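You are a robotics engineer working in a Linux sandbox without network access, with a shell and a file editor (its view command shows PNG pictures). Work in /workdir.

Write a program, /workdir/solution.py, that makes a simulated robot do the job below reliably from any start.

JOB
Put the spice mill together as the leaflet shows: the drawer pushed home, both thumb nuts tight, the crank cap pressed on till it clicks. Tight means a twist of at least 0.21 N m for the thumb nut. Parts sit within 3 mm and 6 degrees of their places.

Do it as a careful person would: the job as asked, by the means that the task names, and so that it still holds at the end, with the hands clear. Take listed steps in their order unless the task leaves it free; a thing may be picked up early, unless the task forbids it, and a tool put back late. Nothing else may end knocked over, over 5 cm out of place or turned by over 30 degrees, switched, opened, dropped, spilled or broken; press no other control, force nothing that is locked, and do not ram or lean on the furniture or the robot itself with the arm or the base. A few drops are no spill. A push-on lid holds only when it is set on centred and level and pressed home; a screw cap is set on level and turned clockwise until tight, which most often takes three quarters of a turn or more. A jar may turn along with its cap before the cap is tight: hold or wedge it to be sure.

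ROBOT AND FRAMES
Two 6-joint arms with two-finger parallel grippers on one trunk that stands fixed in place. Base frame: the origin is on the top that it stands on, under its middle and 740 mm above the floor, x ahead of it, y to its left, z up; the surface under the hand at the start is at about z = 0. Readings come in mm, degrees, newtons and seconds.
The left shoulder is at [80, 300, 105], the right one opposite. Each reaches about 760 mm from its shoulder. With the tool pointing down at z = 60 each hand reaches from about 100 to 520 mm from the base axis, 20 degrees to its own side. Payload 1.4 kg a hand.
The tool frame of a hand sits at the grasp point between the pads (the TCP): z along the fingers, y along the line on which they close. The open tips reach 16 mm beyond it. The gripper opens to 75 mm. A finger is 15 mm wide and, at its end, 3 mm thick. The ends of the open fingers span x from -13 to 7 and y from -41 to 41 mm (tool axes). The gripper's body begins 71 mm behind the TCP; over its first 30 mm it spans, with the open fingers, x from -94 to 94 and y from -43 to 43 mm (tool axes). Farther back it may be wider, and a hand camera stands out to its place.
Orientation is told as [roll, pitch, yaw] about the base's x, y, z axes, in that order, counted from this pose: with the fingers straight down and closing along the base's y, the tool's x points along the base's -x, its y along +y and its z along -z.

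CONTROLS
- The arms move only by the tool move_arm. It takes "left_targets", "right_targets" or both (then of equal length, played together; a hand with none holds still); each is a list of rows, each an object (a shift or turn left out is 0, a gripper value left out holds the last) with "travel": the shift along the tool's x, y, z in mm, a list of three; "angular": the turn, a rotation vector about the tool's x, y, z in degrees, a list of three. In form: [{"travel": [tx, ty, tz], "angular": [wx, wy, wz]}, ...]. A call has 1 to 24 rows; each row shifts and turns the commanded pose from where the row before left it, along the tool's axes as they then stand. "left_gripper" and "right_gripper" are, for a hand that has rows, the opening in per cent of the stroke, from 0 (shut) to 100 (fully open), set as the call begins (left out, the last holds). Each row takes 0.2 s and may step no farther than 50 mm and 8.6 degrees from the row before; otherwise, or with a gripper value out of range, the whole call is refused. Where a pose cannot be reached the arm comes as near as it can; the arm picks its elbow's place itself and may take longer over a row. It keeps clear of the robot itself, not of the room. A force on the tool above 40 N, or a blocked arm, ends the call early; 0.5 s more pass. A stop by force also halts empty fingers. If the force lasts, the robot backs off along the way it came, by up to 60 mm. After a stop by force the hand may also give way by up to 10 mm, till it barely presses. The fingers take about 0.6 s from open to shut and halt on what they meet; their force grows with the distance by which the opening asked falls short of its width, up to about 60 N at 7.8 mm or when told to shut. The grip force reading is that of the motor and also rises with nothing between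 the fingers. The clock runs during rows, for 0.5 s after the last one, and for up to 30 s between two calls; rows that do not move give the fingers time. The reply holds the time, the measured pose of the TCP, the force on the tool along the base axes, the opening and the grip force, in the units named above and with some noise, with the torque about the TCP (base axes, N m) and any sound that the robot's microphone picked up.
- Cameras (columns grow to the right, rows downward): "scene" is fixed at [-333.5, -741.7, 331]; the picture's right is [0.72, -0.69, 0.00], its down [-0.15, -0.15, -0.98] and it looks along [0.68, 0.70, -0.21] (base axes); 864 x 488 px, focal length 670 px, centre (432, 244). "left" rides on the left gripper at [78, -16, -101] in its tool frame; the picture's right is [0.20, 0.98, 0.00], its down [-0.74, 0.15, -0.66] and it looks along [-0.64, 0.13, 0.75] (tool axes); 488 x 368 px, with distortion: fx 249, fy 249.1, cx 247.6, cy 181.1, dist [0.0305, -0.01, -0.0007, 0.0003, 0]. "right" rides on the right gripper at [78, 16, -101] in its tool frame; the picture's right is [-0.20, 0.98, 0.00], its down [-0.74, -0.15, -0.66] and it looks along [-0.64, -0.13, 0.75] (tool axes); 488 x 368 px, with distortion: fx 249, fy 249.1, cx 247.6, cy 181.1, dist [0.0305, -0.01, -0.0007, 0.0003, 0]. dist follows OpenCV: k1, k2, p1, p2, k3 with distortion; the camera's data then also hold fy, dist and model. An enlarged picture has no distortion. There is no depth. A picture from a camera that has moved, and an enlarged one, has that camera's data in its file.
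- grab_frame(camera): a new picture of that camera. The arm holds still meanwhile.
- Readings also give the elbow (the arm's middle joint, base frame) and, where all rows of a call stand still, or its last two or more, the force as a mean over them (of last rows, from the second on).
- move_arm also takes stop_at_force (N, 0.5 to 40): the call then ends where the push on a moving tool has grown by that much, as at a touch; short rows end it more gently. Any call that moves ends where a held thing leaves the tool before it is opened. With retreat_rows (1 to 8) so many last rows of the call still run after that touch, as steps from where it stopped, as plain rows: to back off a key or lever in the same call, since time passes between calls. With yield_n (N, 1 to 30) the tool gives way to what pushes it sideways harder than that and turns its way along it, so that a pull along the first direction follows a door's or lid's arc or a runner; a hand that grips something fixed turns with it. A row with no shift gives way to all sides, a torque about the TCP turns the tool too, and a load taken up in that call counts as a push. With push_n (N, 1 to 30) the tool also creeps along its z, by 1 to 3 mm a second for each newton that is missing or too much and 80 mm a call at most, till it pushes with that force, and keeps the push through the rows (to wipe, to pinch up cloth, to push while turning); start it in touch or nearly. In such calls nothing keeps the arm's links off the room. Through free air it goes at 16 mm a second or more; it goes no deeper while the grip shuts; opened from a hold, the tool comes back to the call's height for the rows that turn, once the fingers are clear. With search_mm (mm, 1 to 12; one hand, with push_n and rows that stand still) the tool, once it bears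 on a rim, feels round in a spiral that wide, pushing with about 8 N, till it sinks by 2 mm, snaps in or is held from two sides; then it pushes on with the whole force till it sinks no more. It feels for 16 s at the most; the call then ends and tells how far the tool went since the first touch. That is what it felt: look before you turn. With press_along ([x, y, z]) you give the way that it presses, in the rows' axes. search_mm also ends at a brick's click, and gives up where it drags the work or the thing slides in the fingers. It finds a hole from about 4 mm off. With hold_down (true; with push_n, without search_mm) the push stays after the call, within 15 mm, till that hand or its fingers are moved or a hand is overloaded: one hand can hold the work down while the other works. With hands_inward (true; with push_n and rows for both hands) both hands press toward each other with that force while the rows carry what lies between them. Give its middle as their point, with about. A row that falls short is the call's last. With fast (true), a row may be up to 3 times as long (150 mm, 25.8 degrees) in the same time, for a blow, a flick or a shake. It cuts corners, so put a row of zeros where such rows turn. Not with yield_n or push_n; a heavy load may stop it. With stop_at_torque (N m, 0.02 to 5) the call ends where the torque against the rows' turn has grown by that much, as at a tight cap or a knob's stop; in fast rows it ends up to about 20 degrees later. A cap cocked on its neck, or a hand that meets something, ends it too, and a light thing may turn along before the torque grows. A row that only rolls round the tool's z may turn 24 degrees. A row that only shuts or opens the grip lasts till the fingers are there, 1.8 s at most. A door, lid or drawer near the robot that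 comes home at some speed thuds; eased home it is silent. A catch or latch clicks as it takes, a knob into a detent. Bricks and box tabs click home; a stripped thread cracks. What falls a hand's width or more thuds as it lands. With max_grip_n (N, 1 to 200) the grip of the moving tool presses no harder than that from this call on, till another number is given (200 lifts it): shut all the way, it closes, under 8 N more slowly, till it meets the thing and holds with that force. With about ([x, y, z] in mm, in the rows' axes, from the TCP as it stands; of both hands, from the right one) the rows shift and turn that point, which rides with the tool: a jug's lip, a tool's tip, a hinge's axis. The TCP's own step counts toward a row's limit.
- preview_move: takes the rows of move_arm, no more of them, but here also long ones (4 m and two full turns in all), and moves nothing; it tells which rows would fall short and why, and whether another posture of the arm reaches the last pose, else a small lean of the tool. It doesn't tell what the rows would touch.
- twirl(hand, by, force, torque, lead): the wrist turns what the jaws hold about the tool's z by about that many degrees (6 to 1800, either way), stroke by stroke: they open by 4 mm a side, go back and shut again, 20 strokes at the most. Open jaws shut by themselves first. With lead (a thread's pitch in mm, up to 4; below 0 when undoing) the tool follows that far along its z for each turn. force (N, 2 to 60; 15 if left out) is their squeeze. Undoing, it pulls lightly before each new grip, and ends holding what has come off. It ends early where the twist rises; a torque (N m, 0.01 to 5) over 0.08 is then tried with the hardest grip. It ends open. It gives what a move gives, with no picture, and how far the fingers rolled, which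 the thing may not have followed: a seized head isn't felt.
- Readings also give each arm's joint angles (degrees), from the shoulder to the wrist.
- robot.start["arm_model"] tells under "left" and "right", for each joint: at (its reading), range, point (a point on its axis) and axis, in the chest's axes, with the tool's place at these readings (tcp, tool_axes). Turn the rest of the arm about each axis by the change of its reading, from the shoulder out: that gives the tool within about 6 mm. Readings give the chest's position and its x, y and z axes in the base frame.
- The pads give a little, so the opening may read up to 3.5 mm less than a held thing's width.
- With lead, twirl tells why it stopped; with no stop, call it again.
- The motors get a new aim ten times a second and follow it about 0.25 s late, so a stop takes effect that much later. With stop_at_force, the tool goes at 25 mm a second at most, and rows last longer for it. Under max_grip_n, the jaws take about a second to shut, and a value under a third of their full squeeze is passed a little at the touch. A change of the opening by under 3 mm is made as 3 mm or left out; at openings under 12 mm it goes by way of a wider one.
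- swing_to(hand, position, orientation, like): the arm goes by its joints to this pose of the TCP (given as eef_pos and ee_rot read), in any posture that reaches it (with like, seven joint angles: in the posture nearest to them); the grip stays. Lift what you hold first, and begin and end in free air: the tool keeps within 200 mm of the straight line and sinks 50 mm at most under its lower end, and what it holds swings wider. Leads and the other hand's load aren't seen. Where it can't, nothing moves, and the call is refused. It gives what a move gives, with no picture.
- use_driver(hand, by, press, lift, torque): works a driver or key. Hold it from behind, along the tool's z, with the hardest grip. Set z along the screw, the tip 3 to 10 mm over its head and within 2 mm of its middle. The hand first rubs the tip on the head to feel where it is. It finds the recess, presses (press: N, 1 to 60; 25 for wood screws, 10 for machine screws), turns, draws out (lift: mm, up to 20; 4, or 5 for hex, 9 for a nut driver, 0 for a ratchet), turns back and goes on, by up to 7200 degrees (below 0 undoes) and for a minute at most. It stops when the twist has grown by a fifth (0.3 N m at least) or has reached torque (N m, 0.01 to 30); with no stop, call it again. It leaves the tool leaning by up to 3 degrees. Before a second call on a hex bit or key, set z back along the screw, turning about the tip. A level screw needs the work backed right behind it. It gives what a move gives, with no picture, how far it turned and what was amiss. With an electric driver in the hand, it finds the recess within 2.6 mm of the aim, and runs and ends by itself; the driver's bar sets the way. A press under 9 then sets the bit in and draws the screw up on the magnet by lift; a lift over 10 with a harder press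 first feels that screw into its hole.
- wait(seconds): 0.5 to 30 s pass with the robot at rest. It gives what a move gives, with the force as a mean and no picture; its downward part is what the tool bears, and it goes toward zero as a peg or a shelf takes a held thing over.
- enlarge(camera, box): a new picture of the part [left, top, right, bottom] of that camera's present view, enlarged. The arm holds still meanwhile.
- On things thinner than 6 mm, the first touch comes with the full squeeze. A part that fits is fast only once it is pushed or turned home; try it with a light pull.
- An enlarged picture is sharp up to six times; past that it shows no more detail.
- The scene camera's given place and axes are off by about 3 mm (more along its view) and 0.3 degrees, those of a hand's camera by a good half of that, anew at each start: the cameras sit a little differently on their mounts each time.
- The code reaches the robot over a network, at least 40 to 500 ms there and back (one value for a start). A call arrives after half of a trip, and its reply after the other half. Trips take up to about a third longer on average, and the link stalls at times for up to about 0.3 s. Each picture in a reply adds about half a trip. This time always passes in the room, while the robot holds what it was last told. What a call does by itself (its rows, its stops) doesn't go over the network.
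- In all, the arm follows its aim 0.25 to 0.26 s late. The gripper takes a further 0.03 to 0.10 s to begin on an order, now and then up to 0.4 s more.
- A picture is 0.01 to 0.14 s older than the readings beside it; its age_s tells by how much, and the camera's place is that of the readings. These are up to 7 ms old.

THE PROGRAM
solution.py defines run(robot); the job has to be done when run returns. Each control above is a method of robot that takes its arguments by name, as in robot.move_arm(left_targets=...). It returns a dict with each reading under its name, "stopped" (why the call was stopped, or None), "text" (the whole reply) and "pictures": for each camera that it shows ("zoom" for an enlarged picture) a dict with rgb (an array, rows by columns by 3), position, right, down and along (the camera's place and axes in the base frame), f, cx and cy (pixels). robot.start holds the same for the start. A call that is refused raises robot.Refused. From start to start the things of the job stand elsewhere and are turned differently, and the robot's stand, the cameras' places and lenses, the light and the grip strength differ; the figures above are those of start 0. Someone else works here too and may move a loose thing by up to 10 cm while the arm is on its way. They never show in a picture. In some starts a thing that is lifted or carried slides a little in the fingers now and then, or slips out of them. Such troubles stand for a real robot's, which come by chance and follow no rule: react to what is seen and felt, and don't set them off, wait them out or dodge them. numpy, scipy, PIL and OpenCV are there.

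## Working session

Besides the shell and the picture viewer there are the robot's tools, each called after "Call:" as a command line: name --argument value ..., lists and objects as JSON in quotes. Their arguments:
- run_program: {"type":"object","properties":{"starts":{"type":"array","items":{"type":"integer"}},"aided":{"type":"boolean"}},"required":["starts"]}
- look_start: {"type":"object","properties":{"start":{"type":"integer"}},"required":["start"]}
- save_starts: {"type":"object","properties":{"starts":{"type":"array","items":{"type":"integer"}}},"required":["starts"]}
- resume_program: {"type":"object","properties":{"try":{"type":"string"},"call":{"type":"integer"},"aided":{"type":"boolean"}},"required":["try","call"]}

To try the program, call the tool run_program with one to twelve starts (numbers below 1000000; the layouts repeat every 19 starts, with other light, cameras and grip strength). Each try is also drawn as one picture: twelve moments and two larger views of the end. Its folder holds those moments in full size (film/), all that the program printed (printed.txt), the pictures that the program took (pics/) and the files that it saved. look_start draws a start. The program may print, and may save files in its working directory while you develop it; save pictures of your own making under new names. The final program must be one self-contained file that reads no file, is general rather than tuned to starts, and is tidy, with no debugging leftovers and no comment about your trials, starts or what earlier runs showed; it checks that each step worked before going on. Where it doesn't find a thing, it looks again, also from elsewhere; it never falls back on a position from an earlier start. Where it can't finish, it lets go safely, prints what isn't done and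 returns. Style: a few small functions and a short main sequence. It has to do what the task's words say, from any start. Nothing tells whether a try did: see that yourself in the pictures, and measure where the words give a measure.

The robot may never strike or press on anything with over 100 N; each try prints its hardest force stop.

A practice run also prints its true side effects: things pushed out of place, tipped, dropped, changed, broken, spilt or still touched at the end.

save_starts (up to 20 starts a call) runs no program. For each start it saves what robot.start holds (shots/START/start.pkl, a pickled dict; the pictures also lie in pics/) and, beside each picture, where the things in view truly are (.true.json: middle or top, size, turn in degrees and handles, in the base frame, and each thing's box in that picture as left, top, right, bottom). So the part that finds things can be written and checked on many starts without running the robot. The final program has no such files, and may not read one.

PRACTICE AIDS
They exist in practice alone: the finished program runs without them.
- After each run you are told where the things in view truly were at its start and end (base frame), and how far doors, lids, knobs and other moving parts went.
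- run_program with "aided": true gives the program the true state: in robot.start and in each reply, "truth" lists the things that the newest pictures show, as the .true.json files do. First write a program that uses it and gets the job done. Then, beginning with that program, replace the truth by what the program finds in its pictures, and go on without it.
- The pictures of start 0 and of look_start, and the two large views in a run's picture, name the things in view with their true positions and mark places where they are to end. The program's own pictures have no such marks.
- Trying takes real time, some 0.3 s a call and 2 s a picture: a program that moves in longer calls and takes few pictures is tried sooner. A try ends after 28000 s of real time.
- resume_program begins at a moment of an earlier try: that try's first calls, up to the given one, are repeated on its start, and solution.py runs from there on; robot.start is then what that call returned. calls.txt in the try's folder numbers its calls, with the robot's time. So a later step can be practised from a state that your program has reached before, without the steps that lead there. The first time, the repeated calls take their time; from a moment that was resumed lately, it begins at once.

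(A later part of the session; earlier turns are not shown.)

Call:
run_program --starts '[23,27]' --aided true

```text
start 23: the program ran to its end; ended at 2018 s after 879 calls; force stops 0; side effects: none; picture: runs/061_start23/film.png
truly, at the start (base frame, mm): spice drawer middle [243.0, 359.0, 35.0], turned -159.0 degrees; brass bush middle [209.0, 224.0, 9.0], turned -64.0 degrees; burr shaft middle [499.0, 265.0, 78.0], turned -157.0 degrees; ring burr middle [480.0, 366.0, 31.0], turned -146.0 degrees; copper hopper middle [493.0, 197.0, 36.0], turned 156.0 degrees; black pillar middle [473.0, -310.0, 48.0], turned -90.0 degrees; black pillar middle [473.0, -370.0, 48.0], turned -90.0 degrees; bridge bar middle [273.0, -260.0, 24.0], turned -90.0 degrees; white spacer middle [326.0, -274.0, 19.0], turned 159.0 degrees; red grind ring middle [196.0, -417.0, 5.0], turned -156.0 degrees; mill crank middle [408.0, -250.0, 41.0], turned -90.0 degrees; thumb nut middle [495.0, -419.0, 13.0], turned -170.0 degrees; thumb nut middle [427.0, -325.0, 19.0], turned -168.0 degrees; red crank cap middle [341.0, -172.0, 21.0], turned -168.0 degrees; cream burr board middle [372.0, 311.0, 14.0], turned -92.0 degrees; cream parts board middle [373.0, -290.0, 13.0], turned -90.0 degrees
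truly, at the end (base frame, mm): spice drawer middle [360.0, 9.0, 35.0], turned -91.0 degrees; brass bush middle [388.0, 10.0, 73.0], turned -94.0 degrees; burr shaft middle [387.0, 10.0, 134.0], turned 180.0 degrees; ring burr middle [387.0, 9.0, 91.0], turned 90.0 degrees; copper hopper middle [387.0, 10.0, 128.0], turned 98.0 degrees; black pillar middle [387.0, -38.0, 116.0], turned -41.0 degrees; black pillar middle [387.0, 58.0, 116.0], turned -67.0 degrees; bridge bar middle [387.0, 11.0, 156.0], turned -91.0 degrees; white spacer middle [387.0, 10.0, 168.0], turned 155.0 degrees; red grind ring middle [387.0, 9.0, 179.0], turned -127.0 degrees; mill crank middle [387.0, -27.0, 202.0], turned -91.0 degrees; thumb nut middle [387.0, -38.0, 167.0], turned -65.0 degrees; thumb nut middle [387.0, 58.0, 167.0], turned -165.0 degrees; red crank cap middle [387.0, 9.0, 201.0], turned -111.0 degrees; cream burr board middle [372.0, 311.0, 14.0], turned -92.0 degrees; cream parts board middle [373.0, -290.0, 13.0], turned -90.0 degrees
truly, parts that move: brown carton back bottom flap turns from 90 (shut) to 0 (open) degrees: 0 at the start, 0 to 0 on the way, 0 at the end; brown carton front bottom flap turns from 90 (shut) to 0 (open) degrees: 0 at the start, 0 to 0 on the way, 0 at the end
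calls 137 cpu 91 real 270 board [1 0] | board [2 0] | drawer [ 0 -1  0] | bush [0 0 0] | shaft [ 0 -1  0] | burr [0 0 0] | hopper [0 0 0] | pillar [2 0 0] | pillar [2 0 0] | bridge [1 0 0] | nut [1 0 0] | nut [ 2  0 -1] | spacer [ 1 -1  0] | ring [ 2 -2  0] | crank [1 0 0] | cap [1 0 0]
drawer [-1 -1 -1] t0 y-1 | bush [0 0 0] t0 | shaft [0 0 1] t1 | burr [ 0 -1  0] t0 y180 | hopper [0 0 0] t0 | pillar [0 0 0] t0 | pillar [ 0 96  0] t0 | bridge [0 1 0] t0 y-1 | nut [0 0 0] t0 | nut [ 0 96  0] t0 | spacer [0 0 1] t5 | ring [ 0 -1  0] t5 | crank [ 0 -2 -2] t5 y-1 | cap [ 0 -1  1] t1 mill [371.0, 10.0] -90.0
calls 879 real 1927

start 27: the program ran to its end; ended at 1885 s after 977 calls; force stops 0; side effects: none; picture: runs/061_start27/film.png
truly, at the start (base frame, mm): spice drawer middle [257.0, 170.0, 35.0], turned -79.0 degrees; brass bush middle [210.0, -37.0, 9.0], turned 72.0 degrees; burr shaft middle [507.0, 0.0, 78.0], turned -19.0 degrees; ring burr middle [483.0, 241.0, 28.0], turned -158.0 degrees; copper hopper middle [377.0, 167.0, 36.0], turned 94.0 degrees; black pillar middle [473.0, -510.0, 48.0], turned -90.0 degrees; black pillar middle [473.0, -570.0, 48.0], turned -90.0 degrees; bridge bar middle [273.0, -460.0, 24.0], turned -90.0 degrees; white spacer middle [420.0, -580.0, 19.0], turned 27.0 degrees; red grind ring middle [166.0, -594.0, 5.0], turned -82.0 degrees; mill crank middle [408.0, -450.0, 41.0], turned -90.0 degrees; thumb nut middle [350.0, -409.0, 19.0], turned 67.0 degrees; thumb nut middle [339.0, -501.0, 19.0], turned 138.0 degrees; red crank cap middle [508.0, -562.0, 21.0], turned -64.0 degrees; cream burr board middle [373.0, 110.0, 14.0], turned -90.0 degrees; cream parts board middle [373.0, -490.0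, 13.0], turned -90.0 degrees
truly, at the end (base frame, mm): spice drawer middle [360.0, -190.0, 35.0], turned -91.0 degrees; brass bush middle [387.0, -189.0, 73.0], turned 35.0 degrees; burr shaft middle [387.0, -190.0, 134.0], turned 1.0 degrees; ring burr middle [387.0, -191.0, 91.0], turned 90.0 degrees; copper hopper middle [387.0, -191.0, 128.0], turned 81.0 degrees; black pillar middle [386.0, -142.0, 116.0], turned -149.0 degrees; black pillar middle [387.0, -239.0, 116.0], turned -14.0 degrees; bridge bar middle [386.0, -190.0, 156.0], turned 90.0 degrees; white spacer middle [387.0, -190.0, 168.0], turned 99.0 degrees; red grind ring middle [386.0, -191.0, 179.0], turned 9.0 degrees; mill crank middle [387.0, -228.0, 202.0], turned -89.0 degrees; thumb nut middle [387.0, -142.0, 167.0], turned 66.0 degrees; thumb nut middle [387.0, -238.0, 167.0], turned 173.0 degrees; red crank cap middle [386.0, -191.0, 201.0], turned 64.0 degrees; cream parts board middle [373.0, -490.0, 13.0], turned -90.0 degrees; mill body middle [370.0, -190.0, 87.0], turned -90.0 degrees
truly, parts that move: brown carton back bottom flap turns from 90 (shut) to 0 (open) degrees: 0 at the start, 0 to 0 on the way, 0 at the end
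calls 148 cpu 100 real 272 board [ 1 -1] | board [ 1 -1] | drawer [0 0 0] | bush [1 1 0] | shaft [1 0 0] | burr [1 0 0] | hopper [1 0 0] | pillar [2 0 0] | pillar [2 0 0] | bridge [1 0 0] | nut [1 0 0] | nut [1 0 0] | spacer [ 2 -1  0] | ring [1 0 0] | crank [1 0 0] | cap [ 2 -1  0]
bridge: the right arm stopped: stopped in row 6 (right hand): the held thing left the tool; the commanded pose is now the measured one
drawer [ 0  0 -1] t0 y-1 | bush [0 1 0] t0 | shaft [0 0 1] t1 | burr [ 0 -1  0] t0 y180 | hopper [ 0 -1  0] t0 | pillar [  0 -97   0] t0 | pillar [ 0 -1  0] t0 | bridge [0 0 0] t180 y180 | nut [  0 -96   0] t0 | nut [0 0 0] t0 | spacer [0 0 1] t4 | ring [ 0 -1  0] t5 | crank [ 0 -3 -2] t5 y1 | cap [ 0 -1  1] t1 mill [370.0, -190.0] -90.0
calls 977 real 1948
```

```bash
cd /workdir; ls; wc -l src/*.py; cat dev/build.py
```

```text
dev
pics
runs
shots
solution.py
src
start0
tt.py
   209 src/10_geometry.py
    67 src/20_models.py
   166 src/30_vision.py
   241 src/40_arm.py
    85 src/45_parts.py
   193 src/50_cell.py
   115 src/60_calibrate.py
   247 src/65_survey.py
   152 src/70_plan.py
   165 src/80_handle.py
   218 src/82_place.py
   122 src/85_finish.py
   107 src/90_main.py
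  2087 total
import glob,sys,re
src=''.join(open(f).read() for f in sorted(glob.glob('/workdir/src/*.py')))
open('/workdir/dev/lib.py','w').write(src)
if len(sys.argv)>1:
    if sys.argv[1]=='final':
        out=''.join(l for l in src.splitlines(True) if not re.match(r'\s+note\(',l))
    else: out=src+'\n\n'+open(sys.argv[1]).read()
    open('/workdir/solution.py','w').write(out); compile(out,'solution.py','exec')
print(src.count('\n'),'lines')
```

```bash
cd /workdir; cat src/85_finish.py src/90_main.py
```

```text
# ---------------------------------------------------------------- pushing, turning and pressing

TIGHT, NUT_GAP = 0.21, 44.0


def get_hold(cell, part, carry, merits=0.0):
    """Pinches a part that is on the mill, so that it can be taken through the motions of carry."""
    pick = best_pick(cell, part, [rerated(grips, merits) for grips in all_grips(cell, part)], carry)
    if not pick:
        raise Trouble(f"no hand can get at the {part.name}")
    get_ready(cell, part, pick)
    return take(cell, part, pick)


def push_home(cell, part):
    """Takes hold of a part that has stopped short of its resting place, and brings it there."""
    for _ in range(4):
        rest = resting_place(cell, part)
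        if distance_to_go(cell, part) - part.stops[0] < (2.5 if part.way[Z] else 1.5):
            part.pose = on_way(cell, part, distance_to_go(cell, part)) if part.stops[0] else rest
            return
        carry = shift(*np.outer(apply(rest, part.shape.middle - 2.5 * part.way) - part.middle, (0.5, 1)))
        arm = get_hold(cell, part, carry)
        arm.line(*carry @ arm.tool, step=8)
        let_go(arm, 15)
        check_seat(cell, part)
    raise Trouble(f"the {part.name} does not go home")


def widest_stroke(cell, arm, part):
    """The rating, the angle and the first grasp of the longest clockwise stroke that the arm can give a nut."""
    grasps = combine(part.spins, part.grasps)
    high, low = (on_way(cell, part, height) @ grasps for height in (part.stops[0], 0.5))
    gaps = np.full(len(grasps), NUT_GAP)
    clear = rate(arm, [(high, gaps), (low, gaps), (high @ BACK, gaps)], cell.when_alone(arm, part), 1.5) > -np.inf
    steps = np.cumprod([np.roll(clear.reshape(len(part.spins), -1), k, 0) for k in range(9)], 0).sum(0) - 1
    ratings = np.where(steps > 1, steps + part.merits, -np.inf).ravel()
    return ratings.max(), 15 * steps.flat[ratings.argmax()], grasps[ratings.argmax()], arm


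def tighten(cell, part):
    """Turns a nut clockwise, stroke by stroke, till it resists with the twist wanted."""
    rating, stroke, grasp, arm = max((widest_stroke(cell, arm, part) for arm in cell.arms), key=lambda option: option[0])
    note("stroke", arm.name, rating, stroke, grasp[:3, 2])
    if not np.isfinite(rating):
        raise Trouble("no hand can turn the nut")
    height = distance_to_go(cell, part)
    raised = shift(z=max(2 - height, 0)) @ grasp
    approach(cell, arm, part, part.pose @ raised, NUT_GAP)
    close_in(cell, arm, part, raised)
    axis, twists = shift(*(part.pose - on_way(cell, part, 0))[:2, 3]) @ on_way(cell, part, 0), []
    for left in np.arange(height, -2.5, -stroke / 360):
        arc = arm.solve(axis @ shift(z=max(left, 2)) @ turn(Z, -np.arange(0, stroke + 1, 7.5)) @ grasp)
        for k, piece in enumerate(np.split(arc, range(3, len(arc), 2) if left < 0.5 else 1)):
            arm.play(piece if k else [arc[0], *piece], None if k else 18)
            twists.append(arm.reply[arm.name + "_ft_torque"][Z])
            note("twist", left, k, 100 * twists[-1], arm.gap, arm.reply[arm.name + "_force"], untwist(inverse(arm.links(piece[-1])[-1]) @ arm.tool))
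            rise = np.array(twists) - min(np.median(twists[:12]), 0.15)
            if left < 1.5 and (rise[-1] > TIGHT + 0.12 or (rise[-15:] > TIGHT + 0.04).sum() > 3):
                part.pose = on_way(cell, part, 0)
                return let_go(arm)
        part.pose = on_way(cell, part, max(left - stroke / 360, 0))
        arm.play([arc[-1], *arc[::-1]], NUT_GAP)
    raise Trouble("the nut does not get tight")


def square_yaw(cell, shaft):
    """Measures how far the shaft's square is turned against the mill, from -45 to 45 degrees."""
    shaft.pose, others = on_way(cell, shaft, 0), cell.occluders(shaft)
    target, yaws, scores = apply(shaft.pose, SQUARE.middle), np.arange(-45, 45, 2.0), 0
    for view in look_round(cell, target, (130, 180), 20, shaft):
        pose = slide(view, [shaft], view.pixels(4, target), others)[1] @ shaft.pose
        pose = Fit([view], [Body(SHAFT, pose)], target, (2, 0.3), 1, others).motion @ pose
        scores += np.array([slide(view, [Body(SQUARE, pose @ turn(Z, yaw))], 2, others)[0] for yaw in yaws])
        note("square", yaws[scores.argmax()], 100 * scores.max(), 100 * np.median(scores))
    shaft.pose = shaft.pose @ turn(Z, yaws[scores.argmax()])
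    return yaws[scores.argmax()]


def crank_yaw(cell, crank):
    """Measures how far the crank is turned against the mill."""
    seated = on_way(cell, crank, 0)
    views = anchor(cell, look_round(cell, apply(seated, CRANK.middle), (170, 240), 70, crank), seated[:3, 3])
    poses = combine(on_way(cell, crank, 0), turn(Z, np.arange(-24, 25, 4)), droop(4))
    fits = [Fit(views, [Body(CRANK, pose)], pose[:3, 3], (1, 3), 3, cell.occluders(crank)) for pose in poses]
    crank.pose = max(((fit.score, fit.motion @ pose) for fit, pose in zip(fits, poses)), key=lambda option: option[0])[1]
    note("crank", max(fit.score for fit in fits), untwist(inverse(on_way(cell, crank, 0)) @ crank.pose), views=views, part=crank, pose=crank.pose)
    return untwist(inverse(on_way(cell, crank, 0)) @ crank.pose)[-1]


def turn_square(cell, part, measure, tolerance):
    """Turns a part about the mill's axis till it measures square with the mill."""
    for attempt in range(6):
        yaw = measure(cell, part)
        if abs(yaw) < tolerance + attempt / 3:
            return
        carry = cell.mill.pose @ turn(Z, np.linspace(0, -yaw, 5)[1:]) @ inverse(cell.mill.pose)
        arm = get_hold(cell, part, carry)
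        arm.line(*carry @ arm.tool)
        let_go(arm, 15)
    raise Trouble(f"the {part.name} does not stay square with the mill")


def press_on(cell, part):
    """Presses the cap down, ever harder, till it clicks."""
    arm = get_hold(cell, part, shift(z=[-2]), -30 * part.grasps[:, Z, Z])
    joints, clicked = arm.solve(shift(z=-2) @ arm.tool), False
    for force in range(6, 37, 3):
        arm.play([joints] * 3, push=-force * UP)
        note("press", force, distance_to_go(cell, part), arm.reply[arm.name + "_force"], untwist(inverse(arm.links(joints)[-1]) @ arm.tool), arm.reply["text"].split("chest axes")[-1][60:])
        clicked = any(sound in arm.reply["text"] for sound in ("snap", "click"))
        if clicked:
            break
    arm.play([joints] * 3)
    let_go(arm, 15)
    if not clicked:
        check_seat(cell, part)
        if distance_to_go(cell, part) > 1.3:
            raise Trouble("the cap did not click")
    part.pose = on_way(cell, part, 0.7)


# ---------------------------------------------------------------- the job

def withdraw(cell, arm):
    """Brings a hand out into free air. It keeps a loose part that it still holds, and lets go of all else."""
    if arm.has_lost_load or arm.load and arm.load.placed:
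        arm.load = None
    if not arm.load and clearance(arm, arm.joints[None].clip(*LIMITS.T), arm.gap, cell.things())[0] < 11:
        with suppress(Trouble):
            let_go(arm, 14 * (arm.gap > arm.opening + 2))


def review_mill(cell, part):
    """Views from both hands of the way to the part's seat. A mill that has been moved is found again."""
    farthest = part.gates[0][0]
    for _ in range(2):
        target = apply(on_way(cell, part, farthest / 3), part.mark)
        views = look_round(cell, target, (200, 300), 75 + farthest / 2, part)
        with suppress(Trouble):
            return anchor(cell, views, target, part)
        cell.move_mill(find_mill(cell) @ inverse(cell.mill.pose))
        cell.park(cell.arms[1])
    raise Trouble("the mill cannot be made out")


def recover(cell, part, may_be_lost):
    """After a mishap, frees the hands and looks where the mill and the part are now."""
    part.mishaps += 1
    if part.pose is not None:
        part.whereabouts = np.r_[part.middle[:2], BOARD_TOP]
    for arm in cell.arms:
        withdraw(cell, arm)
    for arm in sorted(cell.arms, key=lambda arm: bool(arm.load)):
        cell.park(arm)
    if length(part.whereabouts - cell.mill.pose[:3, 3]) < 180:
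        views = review_mill(cell, part)
        if not cell.holder(part) and find_on_mill(cell, part, views, np.arange(-part.stops[0], part.gates[0][0], 2)):
            return
    if (arm := cell.holder(part)) and not check_hold(cell, arm):
        set_aside(cell, arm)
    if may_be_lost and not cell.holder(part):
        part.pose, part.placed = None, False


def persist(cell, step, part):
    """Does one step of the job, and after a mishap takes stock and tries again."""
    for attempt in range(9):
        try:
            if attempt:
                recover(cell, part, step is fit_part)
            return step(cell, part)
        except (Trouble, ValueError) as trouble:
            print(f"{part.name}: {trouble}")
            note("TROUBLE", part.name, str(trouble), "" if isinstance(trouble, Trouble) else __import__("traceback").format_exc())
    raise Trouble(f"{step.__name__} failed for the {part.name}")


def fit_part(cell, part):
    put_on(cell, part)
    push_home(cell, part)


def square_shaft(cell, shaft):
    """Turns the shaft so that the crank fits. The pads have to meet its square on the flats, or they would turn it."""
    shaft.spins, shaft.mark = turn(Z, [0, 90, 180, 270]), SQUARE.middle
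    turn_square(cell, shaft, square_yaw, 4)


def square_crank(cell, crank):
    turn_square(cell, crank, crank_yaw, 2)


def job_steps(cell):
    drawer, bush, shaft, *frame, nut, other_nut, spacer, ring, crank, cap = cell.parts
    return [*((fit_part, part) for part in (drawer, bush, shaft, *frame, nut, other_nut)),
            (tighten, nut), (tighten, other_nut), (tighten, nut), (fit_part, spacer), (fit_part, ring),
            (square_shaft, shaft), (fit_part, crank), (fit_part, cap), (press_on, cap), (square_crank, crank)]


def stand_down(cell):
    """Sets down what a hand still holds, and takes both hands clear."""
    for arm in cell.arms:
        with suppress(Trouble):
            withdraw(cell, arm)
            if arm.load:
                set_aside(cell, arm)
    for arm in cell.arms:
        with suppress(Trouble):
            cell.park(arm)


def run(robot):
    cell = Cell(robot)
    steps = job_steps(cell)
    try:
        for arm in cell.arms:
            rise(arm)
        prepare(cell)
        survey_table(cell)
        while steps:
            persist(cell, *steps[0])
            steps.pop(0)
        print("The spice mill is put together.")
    except Trouble as trouble:
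        print(f"Given up: {trouble}. Not done:", ", ".join(f"{step.__name__} ({part.name})" for step, part in steps))
    stand_down(cell)
```

```bash
cd /workdir; cat src/80_handle.py src/82_place.py
```

```text
# ---------------------------------------------------------------- handling

def locate(cell, views, part, spread, tries):
    """Fits the part in the views. Gives its pose and how well they back that.

    Each try is a motion of the part and how far from there it is sought; later ones count only if clearly better.
    """
    fits, others = [], cell.occluders(part)
    for motion, reach in tries:
        start = Body(part.shape, motion @ part.pose)
        slid = slide(views[0], [start], views[0].pixels(reach, start.middle), others)[1]
        pose = fitted(cell, views, part, shift(*apply(slid, start.middle) - start.middle) @ start.pose, spread, 2 * len(views) - 0.5)
        fits.append((pose, backing(cell, views, part, pose) - 0.07 * bool(fits)))
        if backing(cell, views, part, pose, np.min) > 0.45 + 0.07 * (len(fits) > 1) and not part.mishaps:
            break
    pose, score = max(fits, key=lambda fit: fit[1])
    if len(views) > 1 and abs(yaw := ear_yaw(cell, views, part, pose, 30)) > 2:
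        pose = fitted(cell, views, part, pose @ turn(Z, yaw), (1, 1), 1.5)
    note("fit", part.name, len(fits), [100 * support(cell, v, part, pose) for v in views], untwist(shift(*-part.middle) @ pose @ inverse(part.pose) @ shift(*part.middle)), views=views, part=part, pose=pose, others=others)
    return pose, score


def sight(cell, arm, part, spread, tries):
    return locate(cell, [arm.picture(part.middle, 0.5 * part.shape.size + tries[0][1] + 7)], part, spread, tries)


def slips(arm, *angles):
    """Tries for a part that may have slid between the pads, or swung either way by one of the angles."""
    pads, angles = apply(arm.tool, (0, 0, 8)), np.r_[0, np.outer(angles, (-1, 1)).ravel()]
    return [(twist((0, 0, 0, *angle * arm.tool[:3, Y]), pads), 10) for angle in angles]


def check_hold(cell, arm):
    """Measures how the part lies in the hand, also if it has slid between the pads. Tells whether it is seen."""
    pose, score = sight(cell, arm, arm.load, (1.5, 3), [(np.eye(4), 4), *slips(arm, 12, 24, 36)])
    if score > 0.3:
        arm.load.pose, arm.in_hand = pose, inverse(arm.tool) @ pose
    return score > 0.3


def find_again(cell, arm, part, spread, doubt):
    """Measures the pose of a part that lies before the open fingers."""
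    leans = [(twist((0, 0, 0, *lean, 0), part.middle), 8) for lean in ((5, 0), (0, 5), (-5, 0), (0, -5))]
    pose, score = sight(cell, arm, part, spread, [(np.eye(4), doubt), *leans * (not part.placed)])
    if score < (0.22 if part.mishaps > 1 else 0.3):
        raise Trouble(f"the {part.name} is not where it was")
    part.pose = pose


def approach(cell, arm, part, tool, opening):
    """Brings the open fingers to just behind a grasp of the part, and looks at the part from there."""
    if not cell.holder(part):
        cell.park(arm.partner)
    if clearance(arm, np.tile(arm.joints, (4, 1)), np.linspace(arm.gap, opening, 4), cell.around(arm)).min() < 3:
        cell.park(arm)
    arm.grip(opening)
    cell.travel(arm, arm.solve(tool @ BACK))
    arm.line(tool @ shift(z=-35), free=True)
    find_again(cell, arm, part, (2.5, 1.5), 8)


def close_in(cell, arm, part, grasp):
    """Brings the open fingers round the part, and looks at it once more."""
    arm.line(*part.pose @ grasp @ shift(z=[-25, 0]), free=True)
    if not cell.holder(part):
        find_again(cell, arm, part, (1.5, 1), 2)
    arm.reach(part.pose @ grasp)
    note("at grasp", untwist(inverse(part.pose @ grasp) @ arm.tool), inverse(grasp)[:3, 3])


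def get_ready(cell, part, pick):
    """Brings the fingers to just behind the pick. Tells whether there is room for it as the part is seen from there."""
    note("pick", part.name, pick.arm.name, pick.rating, pick.tool[:3, 2], pick.tool[2, 0])
    arm, part.pose = pick.arm, pick.tool @ inverse(pick.grasp)
    approach(cell, arm, part, pick.tool, opened(pick.width, part.slack))
    note("room", clearance(arm, arm.solve(part.pose @ pick.grasp)[None], arm.gap, cell.around(arm, part))[0])
    return clearance(arm, arm.solve(part.pose @ pick.grasp)[None], arm.gap, cell.around(arm, part))[0] > -1.5


def take(cell, part, pick):
    """Shuts the fingers, which are ready, on the part, and gives the arm."""
    arm = pick.arm
    close_in(cell, arm, part, pick.grasp)
    arm.grip(pick.width - 10)
    note("gripped", arm.gap, pick.width, arm.reply[arm.name + "_finger_force"], untwist(inverse(part.pose @ pick.grasp) @ arm.tool))
    if abs(arm.gap + 1.5 - pick.width) > 4:
        raise Trouble(f"the {part.name} is not between the fingers")
    arm.load, arm.in_hand, arm.holding_gap = part, inverse(arm.tool) @ part.pose, arm.gap
    arm.in_hand[1, 3], part.slack = inverse(pick.grasp)[1, 3], SLACKS[0]
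    return arm


def pick_up(cell, part):
    if part.pose is None:
        search(cell, [part], part.whereabouts)
    intrusion = 6 - cell.backdrop.distance(apply(part.pose, part.shape.points)).min()
    cell.backdrop.pose = shift(max(intrusion, 0)) @ cell.backdrop.pose
    for _ in range(3):
        if get_ready(cell, part, pick := plan_pick(cell, part)):
            break
    arm = take(cell, part, pick)
    arm.line(LIFT[-1] @ arm.tool)
    check_hold(cell, arm)
    return arm


def present_grip(arm, swing=0):
    """The grip that the arm has, or would have if the part swung by so many degrees between the pads."""
    return one_grip(arm, inverse(turn(Y, swing) @ arm.in_hand), arm.gap + 1.5)


def let_go(arm, room=11.0):
    arm.load = None
    arm.play([arm.joints] * 2, min(arm.gap + room, STROKE))
    arm.line(arm.tool @ BACK, step=15)


def put_down(cell, arm, wishes, swing=0):
    """Sets the held part down where one of the wished grips can take it. Tells whether there was such a place.

    With a swing, the part is let go leaning by that much, and tips onto its base.
    """
    part = arm.load
    if pair := best_relay(cell, part, stopovers, [present_grip(arm, swing)], wishes):
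        give = pair[0]
        tool = shift(z=sunk(cell, part.shape, give.tool @ arm.in_hand)) @ give.tool
        note("put down", part.name, swing, (tool @ arm.in_hand)[:3, 3], (tool @ arm.in_hand)[:3, 2])
        cell.park(arm.partner)
        cell.travel(arm, arm.solve(LIFT[-1] @ tool))
        arm.line(shift(z=8) @ tool, free=True)
        arm.line(shift(z=-1.5) @ tool, step=3)
        part.pose = give.tool @ inverse(give.grasp)
        part.whereabouts = np.r_[part.middle[:2], BOARD_TOP]
        let_go(arm, 15)
    return bool(pair)


def set_aside(cell, arm):
    """Sets the held part down anywhere. Tells whether there was a place."""
    return any(put_down(cell, arm, [present_grip(arm, swing)], swing) for swing in (0, -12, 12, -25, 25))


def hand_over(cell, arm, wishes):
    """Passes the held part to the other hand, into one of the wished grips. Tells whether there was a way to."""
    if pair := best_relay(cell, arm.load, handovers, [present_grip(arm)], wishes):
        give, pick = pair
        note("hand over", arm.load.name, give.tool[:3, 3], give.tool[:3, 2], pick.rating)
        cell.park(pick.arm)
        cell.travel(arm, arm.solve(give.tool))
        arm.reach(give.tool)
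        check_hold(cell, arm)
        get_ready(cell, arm.load, pick._replace(tool=arm.load.pose @ inverse(give.tool @ inverse(give.grasp)) @ pick.tool))
        take(cell, arm.load, pick)
        let_go(arm, 15)
        check_hold(cell, pick.arm)
    return bool(pair)


def change_grasp(cell, arm):
    """Gets the held part, by way of the table or the other hand, nearer to a grasp that puts it on."""
    wishes = placeable(cell, arm.load, all_grips(cell, arm.load))
    if not (put_down(cell, arm, wishes) or hand_over(cell, arm, wishes) or set_aside(cell, arm)):
        raise Trouble(f"there is no place to set the {arm.load.name} down")


# ---------------------------------------------------------------- putting parts on

def anchor(cell, views, target, in_doubt=None):
    """Sets each view right by the mill as it stands round the target, and brings the mill's pose up to date."""
    fixed = [body for body in cell.built if body is not in_doubt and body.shape not in (BUSH, SHAFT, CRANK)]
    others = cell.occluders(*fixed)
    slides = [slide(view, fixed, view.pixels(6, target), others) for view in views]
    note("slides", [s for s, _ in slides], *[apply(m, target) - target for _, m in slides])
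    if max(score for score, _ in slides) < 0.25:
        raise Trouble("the mill is not where it was")
    slides = [slid if score > 0.2 else np.eye(4) for score, slid in slides]
    drift = shift(*np.mean([apply(slid, target) - target for slid in slides], 0)[:2])
    for view, slid in zip(views, slides):
        view.pose = drift @ inverse(slid) @ view.pose
    cell.move_mill(drift)
    fit = Fit(views, fixed, target, (1, 1, 0.01, 0.01, 0.01, 0.7), 1.5, others)
    note("mill", fit.score, untwist(shift(*-target) @ fit.motion @ shift(*target)))
    cell.move_mill(fit.motion)
    for view in views:
        fit = Fit([view], fixed, target, (1.0, 0.2), 1.5, others)
        note("anchor", fit.score, untwist(shift(*-target) @ fit.motion @ shift(*target)))
        view.pose = inverse(fit.motion) @ view.pose
    return views


class Placing:
    """Takes the part that an arm holds over its guides to its seat, while the other arm watches."""

    def __init__(self, cell, arm):
        self.cell, self.arm, self.part, self.offset = cell, arm, arm.load, np.eye(4)
        self.lead = self.part.shape.high * (self.part.way < 0)
        rating, self.spin, self.stop = (column[0] for column in rate_placings(cell, self.part, present_grip(arm), -1.5))
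        self.possible = np.isfinite(rating)
        note("place", rating, self.stop)

    def tool(self, distance, aside=(0, 0), yaw=0.0):
        pose = self.offset @ on_way(self.cell, self.part, distance) @ shift(*swing(UP, self.part.way)[:3, :2] @ aside)
        return pose @ turn(Z, yaw) @ self.spin @ inverse(self.arm.in_hand)

    @property
    def outset(self):
        """The tool's pose where the approach begins; for a level approach it is raised."""
        return shift(z=20 - 20 * self.part.way[Z]) @ self.tool(self.part.gates[0][0] + HOVER)

    def nose(self, distance):
        """Where the leading end of the part belongs, so far before its seat."""
        return apply(on_way(self.cell, self.part, distance), self.lead)

    def miss(self, distance):
        there = self.offset @ on_way(self.cell, self.part, distance)
        return apply(inverse(there) @ self.part.pose, self.lead) - self.lead

    def lag(self, distance):
        """How far the part has still to go till it is so far before its seat."""
        return self.miss(distance) @ self.part.way

    def watch(self, target, eye):
        """Brings the other hand's camera to where it sees the target from the side, across the view from the eye."""
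        arm, across = self.arm, unit(eye - target)
        poses = way_in(self.cell, self.part, self.stop) @ self.spin
        tools = poses @ inverse(arm.in_hand)
        keep_off = [*(body for tool in [*tools, tools[-1] @ BACK] for body in arm.bodies(arm.solve(tool))[2:]),
                    *(Body(self.part.shape, pose) for pose in [*poses, *(poses[1:] + poses[:-1]) / 2])]
        self.cell.look_from(arm.partner, target, (150, 240),
                            lambda way: -abs(way @ across) - abs(way[:, Z] - 0.3), keep_off=keep_off)

    def measure(self, distance, guide, thorough):
        """Finds out, from both hands, how the part lies in the hand and where its guide stands."""
        cell, arm, part, target = self.cell, self.arm, self.part, self.nose(distance)
        radius = max(62, 0.65 * part.shape.size)
        views = [hand.picture(target, radius) for hand in (arm, arm.partner)]
        if thorough or not views[0].sees(target + 3 * (np.eye(3) - 0.3), cell.occluders(guide, cell.mill)).any():
            self.watch(target, views[1].eye)
            views.append(arm.partner.picture(target, radius))
        in_view = inverse(views[0].pose) @ part.pose
        part.pose = anchor(cell, views, target)[0].pose @ in_view
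        pose, score = locate(cell, views, part, (2, 2), [(np.eye(4), 2), *slips(arm, 6, 12, 19, 27, 36)])
        if score < 0.2:
            raise Trouble(f"the {part.name} is not seen in the hand")
        part.pose, arm.in_hand, self.offset = pose, inverse(arm.tool) @ pose, np.eye(4)
        if guide is not cell.mill:
            seated = on_way(cell, guide, 0) @ guide.slumps[0]
            fit = Fit(views, [Body(guide.shape, seated)], seated[:3, 3], (0.7, 1.5), 3, cell.occluders(guide))
            note("guide", guide.name, fit.score, untwist(inverse(seated) @ fit.motion @ seated))
            guide.pose, self.offset = fit.motion @ seated, shift(*(apply(fit.motion, target) - target)[:2])
        note("miss", self.miss(distance), self.offset[:2, 3], untwist(inverse(on_way(cell, part, 0) @ self.spin) @ part.pose)[3:])

    def line_up(self, distance, guide, thorough):
        """Brings the part just before its guide; after a large correction it measures again."""
        for _ in range(3):
            planned = self.tool(distance + 6)
            self.arm.line(planned)
            self.measure(distance, guide, thorough)
            correction = length(untwist(inverse(planned) @ self.tool(distance + 6))[3:])
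            if correction > 12:
                raise Trouble(f"the {self.part.name} has swung in the fingers")
            if correction < 4:
                break
        for tolerance in (0.7, 0.7, 0.9, 1.2, 1.5):
            self.arm.line(self.tool(distance + 2.5), free=True)
            if length(np.cross(self.miss(distance), self.part.way)) < tolerance:
                break
        note("lined", self.miss(distance))

    def has_passed(self, distance):
        """Whether the part has sunk past a guide. Where a long way follows, that is tried by going on a little."""
        ahead = max([self.stop, *(gate for gate, _ in self.part.gates if gate < distance)])
        if self.lag(distance) < -2.5 and distance - ahead > 20:
            self.arm.line(self.tool(distance - 13), step=4)
            note("on", self.miss(distance), self.arm.reply[self.arm.name + "_force"])
            return self.lag(distance) < -7
        return self.lag(distance) < -2.5

    def thread(self, distance, guide):
        """Passes the part over a guide: it lines up, if the guide is named, and hops and wiggles till it sinks."""
        for hop in range(15):
            if self.has_passed(distance):
                return
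            if guide and hop % 5 == 0:
                self.line_up(distance, guide, hop > 0)
            aside = 0.9 * np.sqrt(hop % 5 + hop // 5 * (hop % 5 > 0)) * np.array([np.cos(2.4 * hop), np.sin(2.4 * hop)])
            aside -= (hop % 5 > 0) * 1.3 * self.arm.tool[:2, Z] * self.part.way[Z]
            deep, yaw = max(distance - 6 - min(hop, 2), -2), (0, 0, 1, -1, 0)[hop % 5] * (len(self.part.spins) < 3)
            self.arm.line(self.tool(distance + 2.5, aside, yaw), self.tool(deep, aside, yaw), step=2.5 if guide else 6)
            if -2.5 < self.lag(distance) < (9 if hop > 1 and not guide else -1):
                note("wiggle", self.miss(distance))
                self.arm.line(*(self.tool(deep, 2.2 * np.sin((2 * t + hop, 3 * t)), 4 * np.sin(t)) for t in np.arange(0, 6.3, 0.35)))
            note("hop", hop, distance, self.miss(distance), self.arm.reply[self.arm.name + "_force"])
        raise Trouble(f"the {self.part.name} does not go on")

    def slide_home(self):
        """Takes the part the rest of the way in stages, so that it is not forced if it sticks."""
        part = self.part
        aside = (0, 1.5 * (part.shape is BRIDGE))  # the crank's weight will lean the shaft the other way
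        for distance in np.linspace(self.lag(0), self.stop, int(abs(self.lag(self.stop)) / 22) + 2)[1:]:
            self.arm.line(self.tool(distance, aside), step=6, push=-0.8 * part.way)
            note("seated", self.miss(0), self.lag(distance), self.arm.reply[self.arm.name + "_force"])
            if length(np.cross(self.miss(0), part.way)) > 9 or self.lag(distance) > 14 + 3 * min(part.mishaps, 3):
                raise Trouble(f"the {part.name} has gone astray")

    def hover(self):
        """Carries the part to where its approach begins."""
        self.cell.park(self.arm.partner)
        self.cell.travel(self.arm, self.arm.solve(self.outset))
        check_hold(self.cell, self.arm)

    def insert(self):
        """Passes the part over its guides and lets it go; after a mishap it draws the part off again."""
        cell, arm, part = self.cell, self.arm, self.part
        self.watch(self.nose(max(distance for distance, name in part.gates if name)), (arm.tool @ arm.mount)[:3, 3])
        try:
            for distance, name in part.gates:
                self.thread(distance, name and (cell.mill if name == "mill" else cell.part(name)))
            self.slide_home()
        except Trouble:
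            if not arm.has_lost_load:
                back = max(part.gates[0][0] + HOVER - self.lag(0), 1)
                arm.line(on_way(cell, part, back) @ inverse(on_way(cell, part, 0)) @ arm.tool, step=6)
            raise
        let_go(arm)


def resting_place(cell, part, distance=0.0):
    """Where the part comes to rest when it has been put on, or so far before that."""
    return on_way(cell, part, part.stops[0] + distance) @ part.slumps[0]


def distance_to_go(cell, part):
    return (inverse(on_way(cell, part, 0) @ part.slumps[0]) @ part.pose)[:3, 3] @ part.way


def find_on_mill(cell, part, views, distances):
    """Seeks the part in the views at these distances before its resting place. Tells whether it is there."""
    def likeness(pose):
        return sum(slide(view, [Body(part.shape, pose)], view.pixels(1, pose[:3, 3]), cell.occluders(part))[0] for view in views)

    poses = sorted(combine(on_way(cell, part, part.stops[0] + distances), part.slumps), key=likeness)[-3:]
    pose = max((fitted(cell, views, part, pose, (1.5, 1.5), 2) for pose in poses), key=lambda pose: backing(cell, views, part, pose))
    note("result", part.name, [100 * support(cell, view, part, pose) for view in views], untwist(inverse(resting_place(cell, part)) @ pose), views=views, part=part, pose=pose)
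    if backing(cell, views, part, pose) > 0.35 and abs(ear_yaw(cell, views, part, pose, 30)) < 7:
        part.pose, part.placed = pose, True
    return part.pose is pose


def look_round(cell, target, distances, radius, subject):
    """A view of the target from each hand, obliquely from above and across each other."""
    views = []
    for arm in cell.arms:
        cell.look_from(arm, target, distances, lambda way: -2 * abs(way[:, Z] - 0.55) - sum(
            abs(way @ unit(view.eye - target)) for view in views), subject=subject)
        views.append(arm.picture(target, radius))
    return views


def check_seat(cell, part, distance=0.0, watched=False):
    """Checks that the part is about so far before its resting place; if it was watched, from where the hands are."""
    target = apply(resting_place(cell, part, distance), part.mark)
    views = [arm.picture(target, 66) for arm in cell.arms] if watched else look_round(cell, target, (170, 240), 66, part)
    anchor(cell, views, target, part)
    if not find_on_mill(cell, part, views, np.arange(max(distance - 9, -part.stops[0]), distance + 9, 1.5)):
        raise Trouble(f"the {part.name} is not seen in its place")


def put_on(cell, part):
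    """Picks the part up, changes the grasp if need be, and puts it on the mill."""
    for _ in range(3):
        if part.placed:
            return
        arm = cell.holder(part) or pick_up(cell, part)
        if (placing := Placing(cell, arm)).possible:
            placing.hover()
        if (placing := Placing(cell, arm)).possible:
            placing.insert()
            return check_seat(cell, part, placing.stop * (not part.way[Z]), watched=True)
        change_grasp(cell, arm)
    raise Trouble(f"no grasp puts the {part.name} on")
```

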